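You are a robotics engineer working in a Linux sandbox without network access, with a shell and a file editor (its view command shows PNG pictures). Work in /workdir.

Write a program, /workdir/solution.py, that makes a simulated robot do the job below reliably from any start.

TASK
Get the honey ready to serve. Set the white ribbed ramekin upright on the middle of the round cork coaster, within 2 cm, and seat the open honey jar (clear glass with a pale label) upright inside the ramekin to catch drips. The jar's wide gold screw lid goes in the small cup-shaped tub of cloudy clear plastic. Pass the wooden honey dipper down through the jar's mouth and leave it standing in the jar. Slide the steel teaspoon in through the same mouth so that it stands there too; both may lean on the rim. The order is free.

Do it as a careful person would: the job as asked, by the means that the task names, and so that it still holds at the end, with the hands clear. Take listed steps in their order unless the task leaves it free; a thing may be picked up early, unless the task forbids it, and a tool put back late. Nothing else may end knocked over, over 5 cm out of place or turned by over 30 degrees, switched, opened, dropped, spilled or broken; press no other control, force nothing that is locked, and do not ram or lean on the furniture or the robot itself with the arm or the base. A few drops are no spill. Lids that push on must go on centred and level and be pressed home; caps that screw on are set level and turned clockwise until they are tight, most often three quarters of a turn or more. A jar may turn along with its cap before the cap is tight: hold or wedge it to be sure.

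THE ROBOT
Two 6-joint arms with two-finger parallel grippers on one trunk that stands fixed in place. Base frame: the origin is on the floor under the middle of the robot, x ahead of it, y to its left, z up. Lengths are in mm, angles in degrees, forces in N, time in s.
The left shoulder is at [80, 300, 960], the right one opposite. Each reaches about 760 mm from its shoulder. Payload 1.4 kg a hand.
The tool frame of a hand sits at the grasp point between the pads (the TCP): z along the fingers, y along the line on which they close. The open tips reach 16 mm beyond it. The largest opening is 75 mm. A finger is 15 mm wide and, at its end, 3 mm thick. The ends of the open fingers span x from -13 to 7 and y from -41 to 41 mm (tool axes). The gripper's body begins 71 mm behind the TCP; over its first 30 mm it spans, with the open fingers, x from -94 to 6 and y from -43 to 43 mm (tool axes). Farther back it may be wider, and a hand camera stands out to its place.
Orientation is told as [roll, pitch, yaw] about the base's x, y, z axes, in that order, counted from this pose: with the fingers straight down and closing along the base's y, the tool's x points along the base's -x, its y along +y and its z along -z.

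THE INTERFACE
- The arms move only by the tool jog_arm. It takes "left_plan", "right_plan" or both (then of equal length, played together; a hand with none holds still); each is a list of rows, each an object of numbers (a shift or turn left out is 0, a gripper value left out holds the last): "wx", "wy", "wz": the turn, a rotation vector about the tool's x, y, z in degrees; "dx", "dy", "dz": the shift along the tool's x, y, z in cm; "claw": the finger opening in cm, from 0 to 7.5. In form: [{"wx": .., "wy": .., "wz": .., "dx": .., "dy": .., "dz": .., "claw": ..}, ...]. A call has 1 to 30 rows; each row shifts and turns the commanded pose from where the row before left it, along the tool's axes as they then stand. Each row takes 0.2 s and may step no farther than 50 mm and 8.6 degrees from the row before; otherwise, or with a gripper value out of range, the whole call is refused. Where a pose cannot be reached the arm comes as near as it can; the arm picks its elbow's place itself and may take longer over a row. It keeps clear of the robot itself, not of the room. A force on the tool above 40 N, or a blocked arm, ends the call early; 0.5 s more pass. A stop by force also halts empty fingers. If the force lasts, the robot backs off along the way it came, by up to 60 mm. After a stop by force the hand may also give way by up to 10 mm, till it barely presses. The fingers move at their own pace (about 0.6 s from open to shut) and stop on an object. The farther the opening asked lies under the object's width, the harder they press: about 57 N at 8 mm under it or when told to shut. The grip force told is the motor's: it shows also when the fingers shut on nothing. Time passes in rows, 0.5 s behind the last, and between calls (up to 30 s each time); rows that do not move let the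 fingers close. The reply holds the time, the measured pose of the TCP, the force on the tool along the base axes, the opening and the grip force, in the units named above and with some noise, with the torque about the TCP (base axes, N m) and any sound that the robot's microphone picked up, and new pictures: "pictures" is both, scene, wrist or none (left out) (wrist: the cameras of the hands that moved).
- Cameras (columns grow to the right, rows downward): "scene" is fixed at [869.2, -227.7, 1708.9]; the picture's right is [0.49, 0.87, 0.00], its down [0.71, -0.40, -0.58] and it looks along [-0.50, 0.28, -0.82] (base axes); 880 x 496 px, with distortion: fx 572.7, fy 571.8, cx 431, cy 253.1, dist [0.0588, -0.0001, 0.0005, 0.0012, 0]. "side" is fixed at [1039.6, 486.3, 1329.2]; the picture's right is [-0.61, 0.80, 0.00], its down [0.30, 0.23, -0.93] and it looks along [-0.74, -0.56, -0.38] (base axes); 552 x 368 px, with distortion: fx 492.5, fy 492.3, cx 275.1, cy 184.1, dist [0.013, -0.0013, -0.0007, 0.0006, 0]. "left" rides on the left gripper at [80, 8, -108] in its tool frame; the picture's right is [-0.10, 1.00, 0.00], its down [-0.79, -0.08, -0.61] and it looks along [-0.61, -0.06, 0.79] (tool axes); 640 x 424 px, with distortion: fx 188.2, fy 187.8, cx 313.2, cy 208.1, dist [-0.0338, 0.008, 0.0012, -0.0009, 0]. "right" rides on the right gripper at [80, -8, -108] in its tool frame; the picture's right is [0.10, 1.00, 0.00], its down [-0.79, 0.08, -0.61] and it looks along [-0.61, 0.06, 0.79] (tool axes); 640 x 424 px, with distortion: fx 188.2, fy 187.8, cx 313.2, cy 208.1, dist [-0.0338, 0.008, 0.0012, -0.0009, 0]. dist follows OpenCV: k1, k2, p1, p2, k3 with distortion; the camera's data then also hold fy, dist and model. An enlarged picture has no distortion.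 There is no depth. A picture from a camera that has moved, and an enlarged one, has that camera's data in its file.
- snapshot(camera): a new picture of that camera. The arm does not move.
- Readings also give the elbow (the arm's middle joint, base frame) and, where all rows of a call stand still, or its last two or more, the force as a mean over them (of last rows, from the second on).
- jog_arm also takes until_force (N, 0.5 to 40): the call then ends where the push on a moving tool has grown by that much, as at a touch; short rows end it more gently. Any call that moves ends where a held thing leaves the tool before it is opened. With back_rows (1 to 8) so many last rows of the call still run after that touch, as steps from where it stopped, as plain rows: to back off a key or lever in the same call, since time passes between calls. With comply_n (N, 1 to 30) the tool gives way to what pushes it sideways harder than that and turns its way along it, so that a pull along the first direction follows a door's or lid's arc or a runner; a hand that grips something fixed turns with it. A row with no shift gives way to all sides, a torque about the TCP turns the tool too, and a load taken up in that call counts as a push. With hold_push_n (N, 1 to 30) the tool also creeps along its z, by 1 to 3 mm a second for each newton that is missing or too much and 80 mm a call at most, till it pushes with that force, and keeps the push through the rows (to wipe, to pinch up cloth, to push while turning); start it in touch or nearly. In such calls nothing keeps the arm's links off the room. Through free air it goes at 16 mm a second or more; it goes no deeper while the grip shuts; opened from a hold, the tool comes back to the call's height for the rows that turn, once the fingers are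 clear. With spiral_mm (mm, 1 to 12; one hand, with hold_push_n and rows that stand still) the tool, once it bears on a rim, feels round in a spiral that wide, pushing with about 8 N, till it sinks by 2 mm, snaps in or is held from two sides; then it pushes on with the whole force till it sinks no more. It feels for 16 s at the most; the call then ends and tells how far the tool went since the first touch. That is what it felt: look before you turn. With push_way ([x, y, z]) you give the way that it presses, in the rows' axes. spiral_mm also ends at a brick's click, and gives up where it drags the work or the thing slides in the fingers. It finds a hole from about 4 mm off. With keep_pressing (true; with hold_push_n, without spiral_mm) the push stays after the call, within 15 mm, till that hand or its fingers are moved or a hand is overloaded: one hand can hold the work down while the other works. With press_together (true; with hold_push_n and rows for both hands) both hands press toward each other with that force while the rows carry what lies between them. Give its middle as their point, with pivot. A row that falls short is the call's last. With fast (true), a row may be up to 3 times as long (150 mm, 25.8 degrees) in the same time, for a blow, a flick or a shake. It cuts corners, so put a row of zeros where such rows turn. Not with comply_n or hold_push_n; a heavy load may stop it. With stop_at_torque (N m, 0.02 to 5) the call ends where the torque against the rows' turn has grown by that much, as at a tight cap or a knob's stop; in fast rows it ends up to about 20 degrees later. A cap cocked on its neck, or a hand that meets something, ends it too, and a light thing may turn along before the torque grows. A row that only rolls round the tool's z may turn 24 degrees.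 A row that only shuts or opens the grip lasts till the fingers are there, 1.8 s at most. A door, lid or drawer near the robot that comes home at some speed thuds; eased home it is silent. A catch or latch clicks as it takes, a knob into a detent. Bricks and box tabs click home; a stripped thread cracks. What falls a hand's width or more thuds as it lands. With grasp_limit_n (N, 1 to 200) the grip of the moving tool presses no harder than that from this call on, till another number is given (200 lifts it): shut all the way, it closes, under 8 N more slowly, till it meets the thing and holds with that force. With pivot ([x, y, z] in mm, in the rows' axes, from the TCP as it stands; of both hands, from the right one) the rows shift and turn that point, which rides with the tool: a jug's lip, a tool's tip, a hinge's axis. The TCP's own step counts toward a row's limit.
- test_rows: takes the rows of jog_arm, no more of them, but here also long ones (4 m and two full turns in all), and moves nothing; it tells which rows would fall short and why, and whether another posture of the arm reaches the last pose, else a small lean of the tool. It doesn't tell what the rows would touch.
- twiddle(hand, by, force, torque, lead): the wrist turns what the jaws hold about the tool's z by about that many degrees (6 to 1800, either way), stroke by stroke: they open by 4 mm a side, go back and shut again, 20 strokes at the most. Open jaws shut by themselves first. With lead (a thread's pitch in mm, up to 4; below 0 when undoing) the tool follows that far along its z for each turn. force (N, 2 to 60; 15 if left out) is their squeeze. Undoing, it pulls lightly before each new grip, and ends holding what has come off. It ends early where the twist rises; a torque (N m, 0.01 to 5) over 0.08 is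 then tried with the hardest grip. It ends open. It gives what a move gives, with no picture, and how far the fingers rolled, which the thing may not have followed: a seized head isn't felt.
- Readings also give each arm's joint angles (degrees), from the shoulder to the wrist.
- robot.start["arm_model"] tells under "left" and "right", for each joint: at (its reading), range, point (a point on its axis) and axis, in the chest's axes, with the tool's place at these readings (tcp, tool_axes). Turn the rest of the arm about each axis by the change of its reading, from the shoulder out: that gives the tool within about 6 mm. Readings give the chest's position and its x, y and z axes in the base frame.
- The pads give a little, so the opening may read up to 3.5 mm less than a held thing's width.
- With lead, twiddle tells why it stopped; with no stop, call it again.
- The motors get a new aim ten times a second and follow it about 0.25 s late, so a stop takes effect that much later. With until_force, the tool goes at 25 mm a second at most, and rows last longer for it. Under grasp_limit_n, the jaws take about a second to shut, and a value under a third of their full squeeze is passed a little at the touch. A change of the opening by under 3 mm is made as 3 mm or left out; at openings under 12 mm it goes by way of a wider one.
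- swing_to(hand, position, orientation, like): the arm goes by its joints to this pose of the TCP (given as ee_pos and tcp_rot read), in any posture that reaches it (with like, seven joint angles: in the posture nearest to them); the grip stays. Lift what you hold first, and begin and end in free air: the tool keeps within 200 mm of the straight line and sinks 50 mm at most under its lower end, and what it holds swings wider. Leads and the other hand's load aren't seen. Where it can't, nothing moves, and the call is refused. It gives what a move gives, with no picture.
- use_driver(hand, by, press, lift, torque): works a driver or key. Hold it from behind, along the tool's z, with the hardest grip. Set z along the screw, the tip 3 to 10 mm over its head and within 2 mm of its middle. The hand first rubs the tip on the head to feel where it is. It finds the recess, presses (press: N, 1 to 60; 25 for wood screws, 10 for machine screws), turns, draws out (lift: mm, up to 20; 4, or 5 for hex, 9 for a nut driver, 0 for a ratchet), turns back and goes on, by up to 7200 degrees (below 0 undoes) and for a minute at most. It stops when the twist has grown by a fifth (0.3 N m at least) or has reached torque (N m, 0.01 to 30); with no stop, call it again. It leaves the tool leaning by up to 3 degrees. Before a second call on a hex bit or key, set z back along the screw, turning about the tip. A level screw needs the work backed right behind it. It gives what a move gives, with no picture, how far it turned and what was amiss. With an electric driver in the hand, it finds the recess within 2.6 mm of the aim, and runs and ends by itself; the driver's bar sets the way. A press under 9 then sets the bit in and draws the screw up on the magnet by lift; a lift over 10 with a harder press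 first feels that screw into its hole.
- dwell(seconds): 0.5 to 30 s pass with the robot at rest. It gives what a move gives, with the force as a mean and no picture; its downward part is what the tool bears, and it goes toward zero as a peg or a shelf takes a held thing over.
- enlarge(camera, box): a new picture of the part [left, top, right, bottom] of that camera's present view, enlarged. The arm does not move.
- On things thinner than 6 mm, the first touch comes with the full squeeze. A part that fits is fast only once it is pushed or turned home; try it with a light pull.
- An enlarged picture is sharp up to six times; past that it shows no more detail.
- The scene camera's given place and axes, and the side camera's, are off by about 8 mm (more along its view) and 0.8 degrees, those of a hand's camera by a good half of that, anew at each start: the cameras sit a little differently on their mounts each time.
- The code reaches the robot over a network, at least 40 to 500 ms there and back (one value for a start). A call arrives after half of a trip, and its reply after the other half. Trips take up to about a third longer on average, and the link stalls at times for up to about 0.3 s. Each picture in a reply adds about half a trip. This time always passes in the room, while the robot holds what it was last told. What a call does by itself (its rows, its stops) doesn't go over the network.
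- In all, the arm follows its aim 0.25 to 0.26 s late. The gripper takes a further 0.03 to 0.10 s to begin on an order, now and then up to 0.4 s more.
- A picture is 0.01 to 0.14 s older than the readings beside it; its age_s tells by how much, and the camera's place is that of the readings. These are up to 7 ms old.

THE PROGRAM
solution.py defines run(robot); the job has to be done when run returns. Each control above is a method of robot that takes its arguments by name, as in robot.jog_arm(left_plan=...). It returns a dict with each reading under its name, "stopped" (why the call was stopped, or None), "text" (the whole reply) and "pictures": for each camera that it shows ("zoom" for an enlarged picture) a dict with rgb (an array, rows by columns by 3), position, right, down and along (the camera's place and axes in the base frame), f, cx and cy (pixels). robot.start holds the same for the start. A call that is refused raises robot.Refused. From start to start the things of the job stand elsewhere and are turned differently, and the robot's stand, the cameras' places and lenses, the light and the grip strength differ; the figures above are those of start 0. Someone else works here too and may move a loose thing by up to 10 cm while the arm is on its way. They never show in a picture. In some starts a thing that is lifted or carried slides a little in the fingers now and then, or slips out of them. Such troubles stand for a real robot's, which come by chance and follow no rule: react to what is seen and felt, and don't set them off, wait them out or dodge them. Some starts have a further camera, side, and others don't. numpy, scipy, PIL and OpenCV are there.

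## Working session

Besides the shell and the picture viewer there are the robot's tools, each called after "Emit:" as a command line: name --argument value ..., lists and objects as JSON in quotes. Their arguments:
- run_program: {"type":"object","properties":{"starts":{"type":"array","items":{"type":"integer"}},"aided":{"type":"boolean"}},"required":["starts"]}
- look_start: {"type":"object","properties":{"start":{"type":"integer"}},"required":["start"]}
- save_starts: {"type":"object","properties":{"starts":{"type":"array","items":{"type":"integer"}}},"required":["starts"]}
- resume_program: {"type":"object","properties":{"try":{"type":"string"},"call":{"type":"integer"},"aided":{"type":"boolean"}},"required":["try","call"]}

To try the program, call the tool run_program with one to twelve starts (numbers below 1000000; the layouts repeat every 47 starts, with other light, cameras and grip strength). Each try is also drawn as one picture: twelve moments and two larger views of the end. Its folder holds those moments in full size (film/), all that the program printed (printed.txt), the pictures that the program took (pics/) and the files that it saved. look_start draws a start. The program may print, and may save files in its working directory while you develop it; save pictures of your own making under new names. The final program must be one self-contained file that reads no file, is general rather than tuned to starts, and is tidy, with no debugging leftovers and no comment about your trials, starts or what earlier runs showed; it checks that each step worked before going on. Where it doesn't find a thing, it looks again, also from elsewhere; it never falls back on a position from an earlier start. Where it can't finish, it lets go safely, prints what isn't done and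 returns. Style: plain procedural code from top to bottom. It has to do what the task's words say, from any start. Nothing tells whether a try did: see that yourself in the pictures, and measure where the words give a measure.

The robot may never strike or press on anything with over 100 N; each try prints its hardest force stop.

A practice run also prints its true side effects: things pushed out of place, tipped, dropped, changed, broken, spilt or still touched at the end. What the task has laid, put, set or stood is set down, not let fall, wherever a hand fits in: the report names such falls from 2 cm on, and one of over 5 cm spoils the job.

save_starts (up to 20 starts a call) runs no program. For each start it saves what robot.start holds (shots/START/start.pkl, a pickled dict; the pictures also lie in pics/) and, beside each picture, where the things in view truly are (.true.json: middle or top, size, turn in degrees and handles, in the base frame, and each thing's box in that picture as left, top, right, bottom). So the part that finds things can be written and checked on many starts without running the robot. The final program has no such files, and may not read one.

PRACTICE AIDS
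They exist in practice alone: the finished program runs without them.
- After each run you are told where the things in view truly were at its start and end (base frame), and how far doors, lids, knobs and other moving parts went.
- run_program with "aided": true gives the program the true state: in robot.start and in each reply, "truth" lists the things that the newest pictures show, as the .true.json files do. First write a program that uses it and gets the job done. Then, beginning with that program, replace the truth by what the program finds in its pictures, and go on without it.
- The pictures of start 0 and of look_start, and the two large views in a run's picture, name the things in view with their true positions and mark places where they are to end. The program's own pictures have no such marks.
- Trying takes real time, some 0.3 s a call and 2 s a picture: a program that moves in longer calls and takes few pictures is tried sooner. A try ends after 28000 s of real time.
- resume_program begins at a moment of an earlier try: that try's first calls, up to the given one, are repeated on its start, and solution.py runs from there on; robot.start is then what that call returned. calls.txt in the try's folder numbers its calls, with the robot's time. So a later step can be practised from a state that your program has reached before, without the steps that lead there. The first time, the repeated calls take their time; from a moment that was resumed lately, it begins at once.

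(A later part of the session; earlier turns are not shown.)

```bash
cd /workdir && cat src/d_room.py src/e_motion.py src/f_seeing.py
```

```text
# ---------------------------------------------------------------- keeping clear

# A hand is a set of balls (x, y, z, radius) in the tool frame; a thing is a set of cylinders (radius, from, to).
FINGER = np.array([(2, 1.5, 12, 4), (-5, 1.5, 12, 4), (1, 2.5, 2, 5), (-12, 2.5, 2, 5), (0, 4, -11, 6), (-20, 4, -11, 6),
                   (-2, 7, -26, 8), (-30, 7, -26, 8), (-5, 10, -42, 11), (-42, 8, -42, 10), (-6, 12, -58, 12), (-62, 10, -60, 11)])
BODY = np.array([(x, y, -82, 17) for x in (-10, -44, -78) for y in (-28, 0, 28)]
                + [(-44, 0, -115, 31), (-44, 0, -150, 31), (-44, 0, -185, 38), (15, 0, -115, 14), (50, 0, -118, 14),
                   (91, -8, -124, 19), (91, 8, -124, 19)], float)
SOLIDS = {name: [(RADIUS[name], 0, HEIGHT[name])] for name in HEIGHT}
SOLIDS.update(jar=[(35, 0, 72), (28, 72, 96)], dipper=[(4.5, -70, 30), (12, 30, 70)], spoon=[(6, -70, 25), (13, 25, 70)])


def hand_balls(opening):
    finger = FINGER + [0, opening / 2, 0, 0]
    return np.concatenate([finger, finger * [1, -1, 1, 1], BODY])


def thing_balls(name, pose):
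    """Balls along a thing's surface."""
    if name in UTENSILS:
        balls = np.array([(0, 0, z, 4 if z < 30 else 10) for z in range(-66, 61, 14)], float)
    else:
        balls = np.array([(r * np.cos(a), r * np.sin(a), z, 0) for r, low, high in SOLIDS[name]
                          for z in np.linspace(low, high, 2 + (high - low) // 40) for a in np.arange(12) * np.pi / 6])
    return np.concatenate([apply(pose, balls[:, :3]), balls[:, 3:]], 1)


def clearance(job, poses, balls, skip=()):
    """Least gap between balls carried by each pose and the things, or the counter, other than those to skip."""
    points = apply(poses.astype(np.float32), balls[:, :3].astype(np.float32))
    gap = np.full(points.shape[:-1], 200.0) if 'counter' in skip else points[..., 2] - COUNTER
    for name, pose in job.places.items():
        if name not in skip:
            p = apply(inverse(pose).astype(np.float32), points.reshape(-1, 3)).reshape(points.shape)
            out = np.hypot(p[..., 0], p[..., 1])
            for r, low, high in SOLIDS[name]:
                a, b = out - r, np.abs(p[..., 2] - (low + high) / 2) - (high - low) / 2
                gap = np.minimum(gap, np.hypot(np.maximum(a, 0), np.maximum(b, 0)) + np.minimum(np.maximum(a, b), 0))
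    return (gap - balls[:, 3]).min(-1)


def route(job, hand, start, goal):
    """Waypoints (joint angles) between two postures: up and inward as far as it takes to stay clear."""
    balls, skip = hand_balls(job.reply[hand + '_width']), ('counter',)
    if job.held:
        balls, skip = np.concatenate([balls, thing_balls(job.held, job.in_hand)]), ('counter', job.held)

    def detours(q):
        pose = tool_pose(hand, q)
        inward = (shoulder(hand) - pose[:3, 3]) * [1, 1, 0]
        steps = [inward / length(inward) * a + UP * b for a in (0, 35, 80, 150) for b in (0, 30, 60, 100, 150)]
        options = joint_angles(hand, shift(steps) @ pose)
        return np.concatenate([[q], options[1:][joint_room(options[1:]) > 2]])

    def cost(a, b, count):
        poses = tool_pose(hand, np.linspace(*np.broadcast_arrays(a, b), count))
        steps = length(np.diff(poses[..., :3, 3], axis=0))
        above = (apply(poses, balls[:, :3])[..., 2] - balls[:, 3]).min(-1) - COUNTER
        gap = np.minimum(clearance(job, poses, balls, skip), 2 * above)[1:]
        return (steps * (1 + np.maximum(40 - gap, 0) ** 2 / 100 + 200 * (gap < 3))).sum(0)

    first, last = detours(start), detours(goal)
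    total = cost(start, first, 10)[:, None] + cost(first[:, None], last, 22) + cost(last, goal, 10)
    i, j = np.unravel_index(total.argmin(), total.shape)
    return [first[i]] * int(i > 0) + [last[j]] * int(j > 0) + [goal]


# ---------------------------------------------------------------- moving the arms

FRICTION = np.array([0.12, 0.55, 0.3, 0.3, 0.2, 0.2])  # how far each joint trails its command
PARKED = {hand: np.array([20.0 * side, -50, 125, 45, 0, 0]) for hand, side in SIDE.items()}


class Mishap(Exception):
    """A step did not go as planned."""


def posture(job, hand):
    """The arm's true joint angles, as far as they are known."""
    return joint_angles(hand, read_pose(job.reply, hand)) + job.joint_error[hand]


def tool(job, hand):
    return tool_pose(hand, posture(job, hand))


def restart_command(job, hand):
    """Takes the arm's command to lie where the arm is."""
    pose = read_pose(job.reply, hand)
    job.arm[hand] = SimpleNamespace(command=pose, aim=joint_angles(hand, pose), lead=np.zeros(6), trim=np.zeros(6))


def jog(job, hand, rows, **options):
    job.reply = job.robot.jog_arm(**{hand + '_plan': rows}, **options)
    off = untwist(inverse(job.arm[hand].command) @ read_pose(job.reply, hand))
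    if job.reply['stopped'] or length(off[:3]) > 45 or length(off[3:]) > 10:
        restart_command(job, hand)
        raise Mishap(f"the {hand} arm stopped: {job.reply['stopped'] or 'it cannot follow'}")


def drive(job, hand, path):
    """Plays a path of true joint angles, leading each joint by its friction."""
    arm = job.arm[hand]
    poses = [arm.command]
    for q in path - job.joint_error[hand]:
        arm.lead = np.clip(arm.lead + 3 * (q - arm.aim), -FRICTION, FRICTION)
        arm.aim = q
        poses.append(tool_pose(hand, np.clip(q + arm.lead + arm.trim, JOINT_LOW, JOINT_HIGH)))
    poses = np.array(poses)
    steps = untwist(inverse(poses[:-1]) @ poses[1:]) / [10, 10, 10, 1, 1, 1]
    rows = [dict(zip(('dx', 'dy', 'dz', 'wx', 'wy', 'wz'), map(float, step))) for step in steps]
    for i in range(0, len(rows), 30):
        arm.command = poses[min(i + 30, len(rows))]
        jog(job, hand, rows[i:i + 30])


def row_count(poses, step):
    """Rows that a finely sampled path needs at that many millimetres a row."""
    moves = untwist(inverse(poses[:-1]) @ poses[1:])
    return int(len(moves) * max(length(moves[:, :3]).max() / step, length(moves[:, 3:]).max() / (step / 5))) + 1


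def swing(job, hand, goal):
    """Goes to a posture by a route that is clear of the things."""
    path = [job.arm[hand].aim + job.joint_error[hand]]
    for q in route(job, hand, path[0], goal):
        count = row_count(tool_pose(hand, np.linspace(path[-1], q, 20)), 20 if job.held else 30)
        path += [*np.linspace(path[-1], q, count + 1)[1:], q]
    drive(job, hand, np.array(path[1:]))


def glide(job, hand, goal, step=10):
    """Goes straight toward a tool pose, once."""
    arm = job.arm[hand]
    start = tool_pose(hand, arm.aim + job.joint_error[hand])
    move = untwist(inverse(start) @ goal)
    count = row_count(twist(np.linspace(0, move, 3)), step)
    path = joint_angles(hand, start @ twist(np.linspace(0, move, count + 1)[1:]))
    if joint_room(path).min() < -5:
        raise Mishap(f'the {hand} arm cannot reach there')
    drive(job, hand, path)


def shortfall(job, hand, goal, point):
    """How far a point of the tool frame still is from where the goal pose puts it."""
    return (goal - tool(job, hand))[:3] @ [*point, 1]


def trim(job, hand, goal, point, gain):
    """Corrects the joints' commands for how far the tool, and above all one point of it, is from the goal."""
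    q = posture(job, hand)
    back = inverse(tool_pose(hand, q) @ shift(point))
    effect, miss = untwist(back @ tool_pose(hand, q + np.eye(6)) @ shift(point)), untwist(back @ goal @ shift(point))
    job.arm[hand].trim += np.clip(gain * np.linalg.solve(effect @ effect.T + np.eye(6), effect @ miss), -1.2, 1.2)


def settle(job, hand, goal, within=1.5, point=(0, 0, 0), slack=4.0):
    """Goes straight to a tool pose, till a point of the tool is within so much sideways and the slack in height."""
    glide(job, hand, goal)
    for _ in range(8):
        miss = shortfall(job, hand, goal, point)
        if length(miss[:2]) < within and abs(miss[2]) < max(slack, within):
            return
        trim(job, hand, goal, point, 0.7)
        glide(job, hand, goal)


def travel(job, hand, goal, within=4.0, point=(0, 0, 0)):
    swing(job, hand, joint_angles(hand, goal))
    settle(job, hand, goal, within, point)


def touch_down(job, hand, goal, point=(0, 0, 0), way=UP):
    """Comes down toward a tool pose till something bears the hand. Returns how high above the pose that is."""
    height, lag = -shortfall(job, hand, goal, point)[2], 0
    ahead = (tool_pose(hand, job.arm[hand].aim + job.joint_error[hand]) - goal)[2] @ [*point, 1] - height
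    while lag < 10 and height > -12:
        step = np.clip(height / 4, 4, 8)
        glide(job, hand, shift(way * (height - step) + UP * (ahead - lag)) @ goal, 4)
        sunk = height + shortfall(job, hand, goal, point)[2]
        height, lag = height - sunk, lag + step - sunk
        if sunk > 0.4 * step:
            trim(job, hand, shift(way * height) @ goal, point, 0.5)
    return height


def set_fingers(job, hand, opening, force=200):
    jog(job, hand, [{'claw': opening / 10}, {'dx': 0.0}], grasp_limit_n=force)
    return job.reply[hand + '_width']


def park(job, hand):
    job.arm[hand].trim[:] = 0
    swing(job, hand, PARKED[hand])
    job.robot.swing_to(hand=hand, position=job.reply[hand + '_ee_pos'], orientation=job.reply[hand + '_tcp_rot'],
                       like=job.reply[hand + '_joint angles'])  # makes the command known again
    restart_command(job, hand)


# ---------------------------------------------------------------- cameras and their calibration

FINGERTIPS = np.array([0.0, 0.0, 10.0])


def stated_pose(picture):
    pose = shift(picture['position'])
    pose[:3, :3] = Rotation.from_matrix(np.array([picture['right'], picture['down'], picture['along']]).T).as_matrix()
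    return pose


def camera_pose(job, camera, q=None):
    """Where a camera truly is, as far as that is known; a hand's camera for the joint readings q."""
    error = twist(job.camera_error[camera])
    if camera not in SIDE:
        return job.mount[camera] @ error
    q = posture(job, camera) if q is None else q + job.joint_error[camera]
    return tool_pose(camera, q) @ shift(FINGERTIPS) @ error @ shift(-FINGERTIPS) @ job.mount[camera]


def take_view(job, camera, points, box=None):
    """An enlarged picture round these points, with the arms masked out; None if they are out of the camera's view."""
    whole = job.robot.start['pictures'][camera]
    size = np.array(whole['rgb'].shape[1::-1])
    if box is None:
        lens = np.array([[whole['f'], 0, whole['cx']], [0, whole['f'], whole['cy']], [0, 0, 1]])
        corners = np.clip(np.transpose(pixels({'lens': lens, 'pose': camera_pose(job, camera)}, np.eye(4), points)), 0, size)
        if np.ptp(corners, axis=0).min() < 12:
            return None
        half = np.maximum(np.ptp(corners, axis=0), size / 6) / 2
        centre = np.clip((corners.min(0) + corners.max(0)) / 2, half, size - half)
        box = [*(centre - half), *(centre + half)]
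    picture = job.robot.enlarge(camera=camera, box=[int(v) for v in box])['pictures']['zoom']
    q = joint_angles(camera, stated_pose(picture) @ inverse(job.mount[camera])) if camera in SIDE else None
    view = make_view(picture, camera_pose(job, camera, q), np.mean(points, axis=0))
    view.update(camera=camera, q=q)
    for hand in SIDE:
        *joints, pose = links(hand, posture(job, hand))
        balls = hand_balls(job.reply[hand + '_width'])
        hide(view, apply(pose, balls[:, :3]), balls[:, 3], np.mean(points, axis=0))
        if hand != camera:
            for a, b in zip(joints, joints[1:]):
                hide(view, np.linspace(a[:3, 3], b[:3, 3], 9), np.full(9, 42), np.mean(points, axis=0))
    return view


def hide(view, centres, radii, target):
    """Leaves out of the matching what lies behind these balls."""
    depth = (centres - view['pose'][:3, 3]) @ view['pose'][:3, Z]
    for u, v, z, r in zip(*pixels(view, np.eye(4), centres), depth, radii):
        if 2 * r < z < length(target - view['pose'][:3, 3]) + 30:
            cv2.circle(view['clear'], (int(u), int(v)), int(r * view['lens'][0, 0] / z), 0.0, -1)


def without(view, name, pose):
    """The view with all that this thing covers left out of the matching."""
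    corners = np.transpose(pixels(view, np.eye(4), surroundings(name, pose, 2))).astype(np.int32)
    return {**view, 'clear': cv2.fillConvexPoly(view['clear'].copy(), cv2.convexHull(corners), 0.0)}


def surroundings(name, pose, margin):
    """Points that span a thing and a margin round it."""
    points = thing_balls(name, pose)[:, :3]
    return np.concatenate([points + margin * step for step in np.concatenate([np.eye(3), -np.eye(3)]) * [1, 1, 0.5]])


def note_sighting(job, view, name, pose):
    """Keeps where a camera saw a thing at rest, for the calibration."""
    if name not in job.mark:
        job.mark[name] = len(job.marks)
        job.marks.append(middle(name, pose))
    pose = refine([view], name, pose, [2, 2, 2, 0, 0, 0])[0]
    seen = inverse(view['pose'])[:3] @ [*middle(name, pose), 1]
    job.sightings.append((view['camera'], view['q'], job.mark[name], seen))


def calibrate(job):
    """Fits the joints' and cameras' errors and the things' places to all sightings; the latest count the most."""
    cameras = list(job.mount)
    sizes = [[0.4, 0.4, 1.0, 0.5, 0.5, 0.5] if camera in SIDE else [8, 8, 14, 0.8, 0.8, 0.8] for camera in cameras]
    usual = [[*job.finger_shift[camera], 0, 0, 0] if camera in SIDE else [0] * 6 for camera in cameras]
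    marks = np.array(job.marks)
    groups = []
    for camera in cameras:
        mine = [sighting[1:] for sighting in job.sightings if sighting[0] == camera]
        if mine:
            q, index, seen = (np.array(column) for column in zip(*mine))
            elsewhere = np.minimum(length(q - q[-1]) / 20, 1.5) if camera in SIDE else 0
            groups.append((camera, q, index, seen, 0.6 + elsewhere + 0.001 * length(seen)))

    def misfit(v):
        job.joint_error = dict(zip(SIDE, v[:12].reshape(2, 6)))
        errors = v[12:12 + 6 * len(cameras)].reshape(-1, 6)
        job.camera_error = dict(zip(cameras, errors))
        marks[:, :2] = v[12 + 6 * len(cameras):].reshape(-1, 2)
        out = [v[:12] / 2.0, ((errors - usual) / sizes).ravel()]
        for camera, q, index, seen, size in groups:
            miss = apply(inverse(camera_pose(job, camera, q)), marks[index, None])[:, 0] - seen
            ray = seen / length(seen)[:, None]
            along = (miss * ray).sum(1, keepdims=True)
            miss = (miss - along * ray) / size[:, None] + ray * along / (0.04 * length(seen)[:, None])
            excess = (miss ** 2).sum(1, keepdims=True) / 4 + 1e-9
            out.append((miss * np.sqrt(np.log1p(excess) / excess)).ravel())  # a false sighting counts for little
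        return np.concatenate(out)

    start = np.concatenate([*job.joint_error.values(), *job.camera_error.values(), marks[:, :2].ravel()])
    misfit(least_squares(misfit, start, x_scale='jac', ftol=1e-4, max_nfev=40).x)
    job.marks = list(marks)
    for name, index in job.mark.items():
        job.places[name] = shift((marks[index] - middle(name, job.places[name])) * [1, 1, 0]) @ job.places[name]


def measure_fingers(job, hand, views):
    """Finds how the hand's camera sits from where its open fingers show in several pictures."""
    lens = views[0]['lens']
    brightest = {'rgb': np.max([view['rgb'] for view in views], axis=0), 'f': lens[0, 0], 'cx': lens[0, 2], 'cy': lens[1, 2]}
    view, (points, ways) = make_view(brightest, job.mount[hand], FINGERTIPS), finger_outline()

    def score(offsets, blur):
        return edge_match(view, shift(offsets), points, ways, edges(view, False, 0.7 * blur))

    grid = np.stack(np.meshgrid(*[np.arange(-16, 17, 2.0)] * 3), -1).reshape(-1, 3)
    rough = grid[score(grid, 2).argmax()]
    offset = rough + climb(lambda v, blur: score(rough + v, blur), np.full(3, 2.0), 10)
    if score(offset, 0.5) > 0.7:
        job.finger_shift[hand] = -offset
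```

```bash
cd /workdir && cat src/g_finding.py src/h_planning.py
```

```text
# ---------------------------------------------------------------- finding the things

# Scores from which a close picture counts as showing a thing; the easiest things come first.
SHOWS = {'coaster': 0.66, 'dipper': 0.55, 'lid': 0.6, 'ramekin': 0.6, 'jar': 0.48, 'spoon': 0.6, 'tub': 0.47}
SHOWS_AT_HOME = {'ramekin': 0.4, 'jar': 0.3, 'lid': 0.2, 'dipper': 0.2, 'spoon': 0.1}
OFF_CENTRE = {'ramekin': 13, 'jar': 8, 'lid': 18, 'dipper': 25, 'spoon': 25}
INTO = {'ramekin': 'coaster', 'jar': 'ramekin', 'lid': 'tub', 'dipper': 'jar', 'spoon': 'jar'}
WORK_LOW, WORK_HIGH = np.array([310.0, -480.0]), np.array([830.0, 520.0])
WORK_AREA = np.array([(x, y, COUNTER + z) for x in (330, 800) for y in (-430, 480) for z in (0, 90)])
HAND_BOX = [150, 20, 480, 238]  # the part of a hand's picture that shows the counter and the fingertips


def fixed_cameras(job):
    return [camera for camera in job.mount if camera not in SIDE]


def rise_of(name, pose):
    return pose[2, 3] - on_counter(name, 0, 0)[2, 3]


def spot(view, name, pose, reach):
    """The best (pose, score) for a thing at rest within reach of this pose."""
    if view is None:
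        return pose, 0.0
    return likely_places(view, name, pose[:2, 3] - reach, pose[:2, 3] + reach, 2, rise_of(name, pose))[0]


def put_on_map(job, name, pose):
    """Notes a thing's new place, which earlier sightings say nothing about."""
    job.places[name] = pose
    job.mark.pop(name, None)


def forget(job, name):
    job.places.pop(name, None)
    job.mark.pop(name, None)
    job.done.discard(name)


def is_free(job, name, pose):
    """Whether a thing can be at this place: no other is there, and no close look has shown it to be empty."""
    if any(other == name and length(place - pose[:3, 3]) < 15 for other, place in job.empty):
        return False
    return clearance(job, np.eye(4), thing_balls(name, pose), (name, 'counter')) > -12


def search(job, name, views):
    """Looks for a thing all over the counter in these views, and then closely at the likeliest places."""
    places = [(score, view, pose) for view in views for pose, score in likely_places(view, name, WORK_LOW, WORK_HIGH, 7)]
    places = sorted((place for place in places if is_free(job, name, place[2])), key=lambda place: -place[0])
    for _, view, pose in places[:5]:
        view = take_view(job, view['camera'], surroundings(name, pose, 35))
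        pose, score = spot(view, name, pose, 25)
        if score > SHOWS[name] and is_free(job, name, pose):
            put_on_map(job, name, pose)
            note_sighting(job, view, name, pose)
            return True
    return False


def sight_all(job, view, reach):
    """Notes where a view shows each thing that is on the map."""
    for name in job.mark:
        pose, score = spot(view, name, job.places[name], reach)
        if score > SHOWS[name]:
            note_sighting(job, view, name, pose)
    if job.sightings:
        calibrate(job)


def look_round(job, hand, target):
    """Has a hand look at a point from three sides: to calibrate the arm, and for things not yet found."""
    views = []
    for yaw, tilt, roll, back in ((0, 45, 0, 240), (-15, 45, -55, 215), (15, 55, 55, 230)):
        for farther in range(0, 200, 30):
            pose = shift(target) @ hand_pose(heading(target - shoulder(hand)) + yaw, tilt + farther / 10) @ spin(Z, roll)
            pose = pose @ shift(-35, 0, -back - farther)
            if joint_room(joint_angles(hand, pose)) > 8 and clearance(job, pose, hand_balls(75)) > 40:
                swing(job, hand, joint_angles(hand, pose))
                views.append(take_view(job, hand, [target], HAND_BOX))
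                sight_all(job, views[-1], 30 if sum(s[0] == hand for s in job.sightings) > 3 else 75)
                views[-1]['pose'] = camera_pose(job, hand, views[-1]['q'])
                for name in SHOWS:
                    if name not in job.places:
                        search(job, name, views[-1:])
                break
    if views:
        measure_fingers(job, hand, views)
    park(job, hand)


def look_at(job, camera, name, reach):
    """Looks closely at a thing at rest and corrects its place. Returns how far that moved it, or None if unseen."""
    before = job.places[name]
    view = take_view(job, camera, surroundings(name, before, reach + 10))
    if view and name == 'coaster' and 'ramekin' in job.done:
        view = without(view, 'ramekin', job.places['ramekin'])
    pose, score = spot(view, name, before, reach)
    if score < 0.7 * SHOWS[name]:
        return None
    moved = length(pose[:3, 3] - before[:3, 3])
    if moved > 8:
        put_on_map(job, name, pose)
    if camera in SIDE or name not in job.mark:
        job.places[name] = pose
        note_sighting(job, view, name, pose)
        calibrate(job)
        view['pose'] = camera_pose(job, camera, view['q'])
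        job.places[name] = refine([view], name, pose, [3, 3, 0, 0, 0, 1.5 * (name in UTENSILS)])[0]
    return moved


def standing_poses(jar, name):
    """The ways in which a utensil can stand in the jar."""
    feet = [(0, 0)] + [(r * np.cos(a), r * np.sin(a)) for r in (7, 14, 21) for a in np.arange(0, 2 * np.pi, 7 / r)]
    foot, side = np.array(feet)[:, None], np.radians(np.arange(0, 360, 8))[:, None]
    across = 20 * np.hstack([np.cos(side), np.sin(side)]) - foot
    poses = shift(foot[..., 0], foot[..., 1], FLOOR['jar'] + 1) @ spin(Z, heading(across))
    poses = poses @ spin(Y, 180 + np.degrees(np.arctan2(length(across), 90))) @ shift(0, 0, -70)
    return (jar @ poses[..., None, :, :] @ spin(Z, np.arange(0, 360, 45 if name == 'spoon' else 360))).reshape(-1, 4, 4)


def is_home(job, name):
    """Whether the fixed cameras show a thing at its destination; if so, the map gets its pose there."""
    if INTO[name] not in job.places:
        return False
    seat = job.places[INTO[name]]
    pose = shift(UP * (74 if name in UTENSILS else FLOOR[INTO[name]])) @ seat
    views = [view for camera in fixed_cameras(job) if (view := take_view(job, camera, surroundings(name, pose, 50)))]
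    if name in UTENSILS:
        poses = standing_poses(seat, name)
        pose = poses[sum(match(view, name, poses, 1.5) for view in views).argmax()]
    spread = {'ramekin': [6, 6, 0, 0, 0, 0], 'jar': [3, 3, 0, 0, 0, 0], 'lid': [3, 3, 6, 10, 10, 0]}.get(name, [2, 2, 1, 2, 2, 8])
    pose, score = refine(views, name, pose, spread, 10, 3, 0.004)
    if score > SHOWS_AT_HOME[name] and length((middle(name, pose) - seat[:3, 3])[:2]) < OFF_CENTRE[name]:
        if name not in job.done or name not in job.mark or length((pose - job.places[name])[:3, 3]) > 4:
            put_on_map(job, name, pose)
        return True
    return False


# ---------------------------------------------------------------- planning grasps

# For each thing: the opening to take it with, the grip force and the opening read when it is held.
OPENING = {'ramekin': 34, 'jar': 75, 'lid': 75, 'dipper': 28, 'spoon': 26}
GRIP_FORCE = {'ramekin': 50, 'jar': 40, 'lid': 22, 'dipper': 35, 'spoon': 35}
HELD_WIDTH = {'ramekin': (3, 11), 'jar': (47, 59), 'lid': (54, 63), 'dipper': (3, 12), 'spoon': (1, 11)}
HOVER = {'ramekin': 22, 'jar': 50, 'lid': 10, 'dipper': 106, 'spoon': 106}  # height above its goal to come in at
# Places on a handle: x, z, how far beyond the grasp point it then lies, and the sideways lean that the grip bears.
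HANDLE = {'dipper': [(0, -45, 11, 10), (0, 5, 8, 14)], 'spoon': [(3.5, -45, 12, 6), (-1.5, -15, 8, 12), (-6, 12, 4, 9)]}
LIFT, BACK = 25, 55
NO_WAY = 1e4


def tip_drop(tilt):
    """How far the fingertips reach below the grasp point."""
    return 16 * np.cos(np.radians(tilt)) + 6 * np.sin(np.radians(tilt))


def grasps(name):
    """Tool poses, in a thing's own frame, to take it by, and what each costs."""
    if name == 'ramekin':  # by its wall
        found = [(shift(0, y, 39) @ hand_pose(0, tilt), ((tilt - 45) / 10) ** 2) for y in (-41, 41) for tilt in range(33, 61, 3)]
    elif name == 'jar':  # by its neck
        found = [(shift(0, 0, 79 + tip_drop(tilt)) @ hand_pose(0, tilt), ((tilt - 58) / 12) ** 2) for tilt in range(44, 80, 4)]
    elif name == 'lid':  # across its sides
        found = [(shift(-6, 0, 2 + tip_drop(tilt)) @ hand_pose(0, tilt), ((tilt - 38) / 12) ** 2) for tilt in range(20, 50, 4)]
    else:  # by the handle, with the fingertips
        found = [(shift(x, 0, z) @ spin(Z, roll) @ spin(Y, 90 + lean) @ spin(Z, flip) @ shift(0, 0, -deep),
                  (roll / bearable) ** 2 + (lean / 20) ** 2 + (z > -40))
                 for x, z, deep, bearable in HANDLE[name]
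                 for roll in (-34, -24, -16, -8, 0, 8, 16, 24, 34) if abs(roll) < 3 * bearable
                 for lean in range(-40, 41, 10) for flip in (0, 180)]
    return np.array([pose for pose, _ in found]), np.array([cost for _, cost in found])


def turned(pose):
    """A round thing's pose in all its turns."""
    return pose[..., None, :, :] @ spin(Z, np.arange(0, 360, 6.0))


def reach_cost(job, hand, name, tools, lift, touching=()):
    """How awkward these tool poses are, with the way up from them and the way back."""
    poses = np.stack([tools, shift(UP * lift) @ tools, tools @ shift(0, 0, -BACK)])
    q = joint_angles(hand, poses)
    room = joint_room(q).min(0)
    cost = np.where(room > 3, (np.maximum(16 - room, 0) / 5) ** 2 + (q[0, ..., 4] / 30) ** 2 + (q[0, ..., 5] / 100) ** 2, NO_WAY)
    able = cost < NO_WAY
    if able.any():
        balls = hand_balls(OPENING[name])
        finger_gap = clearance(job, poses[:, able], balls[:-len(BODY)], (name, 'counter', *touching)).min(0)
        body_gap = clearance(job, poses[:, able], BODY, (name,)).min(0)
        cost[able] += (np.maximum(12 - finger_gap, 0) / 5) ** 2 + (np.maximum(28 - body_gap, 0) / 9) ** 2
        cost[able] += NO_WAY * ((finger_gap < 2) | (body_gap < 6))
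    return cost


def goals(job, name, hand):
    """Poses in which a hand could let a thing go at its destination, and what each costs."""
    seat = job.places[INTO[name]][:3, 3]
    if name == 'lid':  # the fingers are too wide for the tub and stay just above its rim
        tilts = np.array([0, 8, 16, 24, 32])
        poses = turned(shift(seat + UP * (HEIGHT['tub'] + 9)))[:, None] @ spin(Y, -tilts)
        return poses.reshape(-1, 4, 4), np.tile((tilts / 12) ** 2, len(poses))
    seat = shift(seat + UP * FLOOR[INTO[name]])
    if name not in UTENSILS:
        return turned(seat), np.zeros(len(turned(seat)))
    toward = heading(seat[:3, 3] - shoulder(hand))
    if name == 'dipper':  # head to one side and handle to the other, as the spoon's hand will come at it
        other = 'left' if job.places.get('spoon', seat)[1, 3] > 0 else 'right'
        toward = heading(seat[:3, 3] - shoulder(other)) + 90 * SIDE[other]
    leans = np.array([8, 14, 20] if name == 'dipper' else [0, 6])
    poses = turned(seat @ spin(Z, toward) @ shift(leans, 0, 0) @ spin(Y, 180 - leans) @ shift(0, 0, -70))
    return poses.reshape(-1, 4, 4), np.repeat(((leans - leans.mean()) / 6) ** 2, poses.shape[1])


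def goal_cost(job, hand, name, poses, held):
    """Cost of bringing a thing, held by these grasps, to these poses at its destination."""
    return reach_cost(job, hand, name, poses[:, None] @ held, HOVER[name], () if name in UTENSILS else (INTO[name],))


def ways_to_take(job, name, starts):
    """Cost of taking a thing straight to its destination, for each hand, start and grasp."""
    held, dislike = grasps(name)
    costs = []
    for hand in SIDE:
        poses, extra = goals(job, name, hand)
        onward = (goal_cost(job, hand, name, poses, held) + extra[:, None]).min(0) + dislike
        cost = np.full((len(starts), len(held)), NO_WAY)
        useful = onward < NO_WAY
        cost[:, useful] = reach_cost(job, hand, name, starts[:, None] @ held[useful], LIFT) + onward[useful]
        costs.append(cost)
    return np.array(costs)


def free_places(job, name):
    """Poses in which a thing could be put down on bare counter, among the things as they first stood."""
    x, y = (a.ravel() for a in np.meshgrid(np.arange(WORK_LOW[0], WORK_HIGH[0], 30), np.arange(WORK_LOW[1], WORK_HIGH[1], 30)))
    poses = on_counter(name, x[:, None], y[:, None], np.arange(0, 360, 20.0) if name in UTENSILS else 0).reshape(-1, 4, 4)
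    balls = thing_balls(name, np.eye(4))
    outside = job.known_counter[:, :2] @ np.swapaxes(apply(poses, balls[:, :3])[..., :2], -1, -2) + job.known_counter[:, 2:]
    gap = np.minimum(clearance(job, poses, balls, (name, 'counter')), 45)
    keep = (outside.max((1, 2)) < 0) & (gap > 20)
    poses, gap = poses[keep], gap[keep]
    floor = ([[7, y, z] for y in (-25, 0, 25) for z in range(-80, 81, 20)] if name in UTENSILS else
             [[r * np.cos(a), r * np.sin(a), 0] for r in (20, 40, 60) for a in np.arange(12) * np.pi / 6])
    bare = np.max([sample(view['bare'], *pixels(view, poses, floor)) for view in job.overviews], axis=0).mean(-1)
    here = length(poses[:, :3, 3] - job.places[name][:3, 3])
    return poses[bare > 0.85], (((45 - gap) / 12) ** 2 + 20 * (1 - bare) + here / 200)[bare > 0.85]


def plan(job, name):
    """The best way to move a thing on: to its destination, or else to where it can be taken better."""
    held, dislike = grasps(name)
    starts = job.places[name][None] if name in UTENSILS else turned(job.places[name])
    cost = ways_to_take(job, name, starts)
    stop = None
    if cost.min() > 9:
        stops, extra = free_places(job, name)
        stops = stops[:, None] if name in UTENSILS else turned(stops)
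        onward = ways_to_take(job, name, stops.reshape(-1, 4, 4)).min((0, 2)).reshape(stops.shape[:2]).min(1) + extra
        best = np.argsort(onward)[:80 if name in UTENSILS else 12]
        stops, onward = stops[best].reshape(-1, 4, 4), np.repeat(onward[best], stops.shape[1])
        put = np.array([reach_cost(job, hand, name, stops[:, None] @ held, LIFT) + onward[:, None] for hand in SIDE])
        take = np.array([reach_cost(job, hand, name, starts[:, None] @ held, LIFT) for hand in SIDE])
        via = take + put.min(1, keepdims=True, initial=NO_WAY) + dislike
        if 0.5 * via.min() + 5 < cost.min():
            cost = via
            h, _, g = np.unravel_index(cost.argmin(), cost.shape)
            stop = stops[put[h, :, g].argmin()]
    h, s, g = np.unravel_index(cost.argmin(), cost.shape)
    return SimpleNamespace(name=name, hand=list(SIDE)[h], grasp=inverse(job.places[name]) @ starts[s] @ held[g],
                           held=held[g], stop=stop, cost=cost.min())
```

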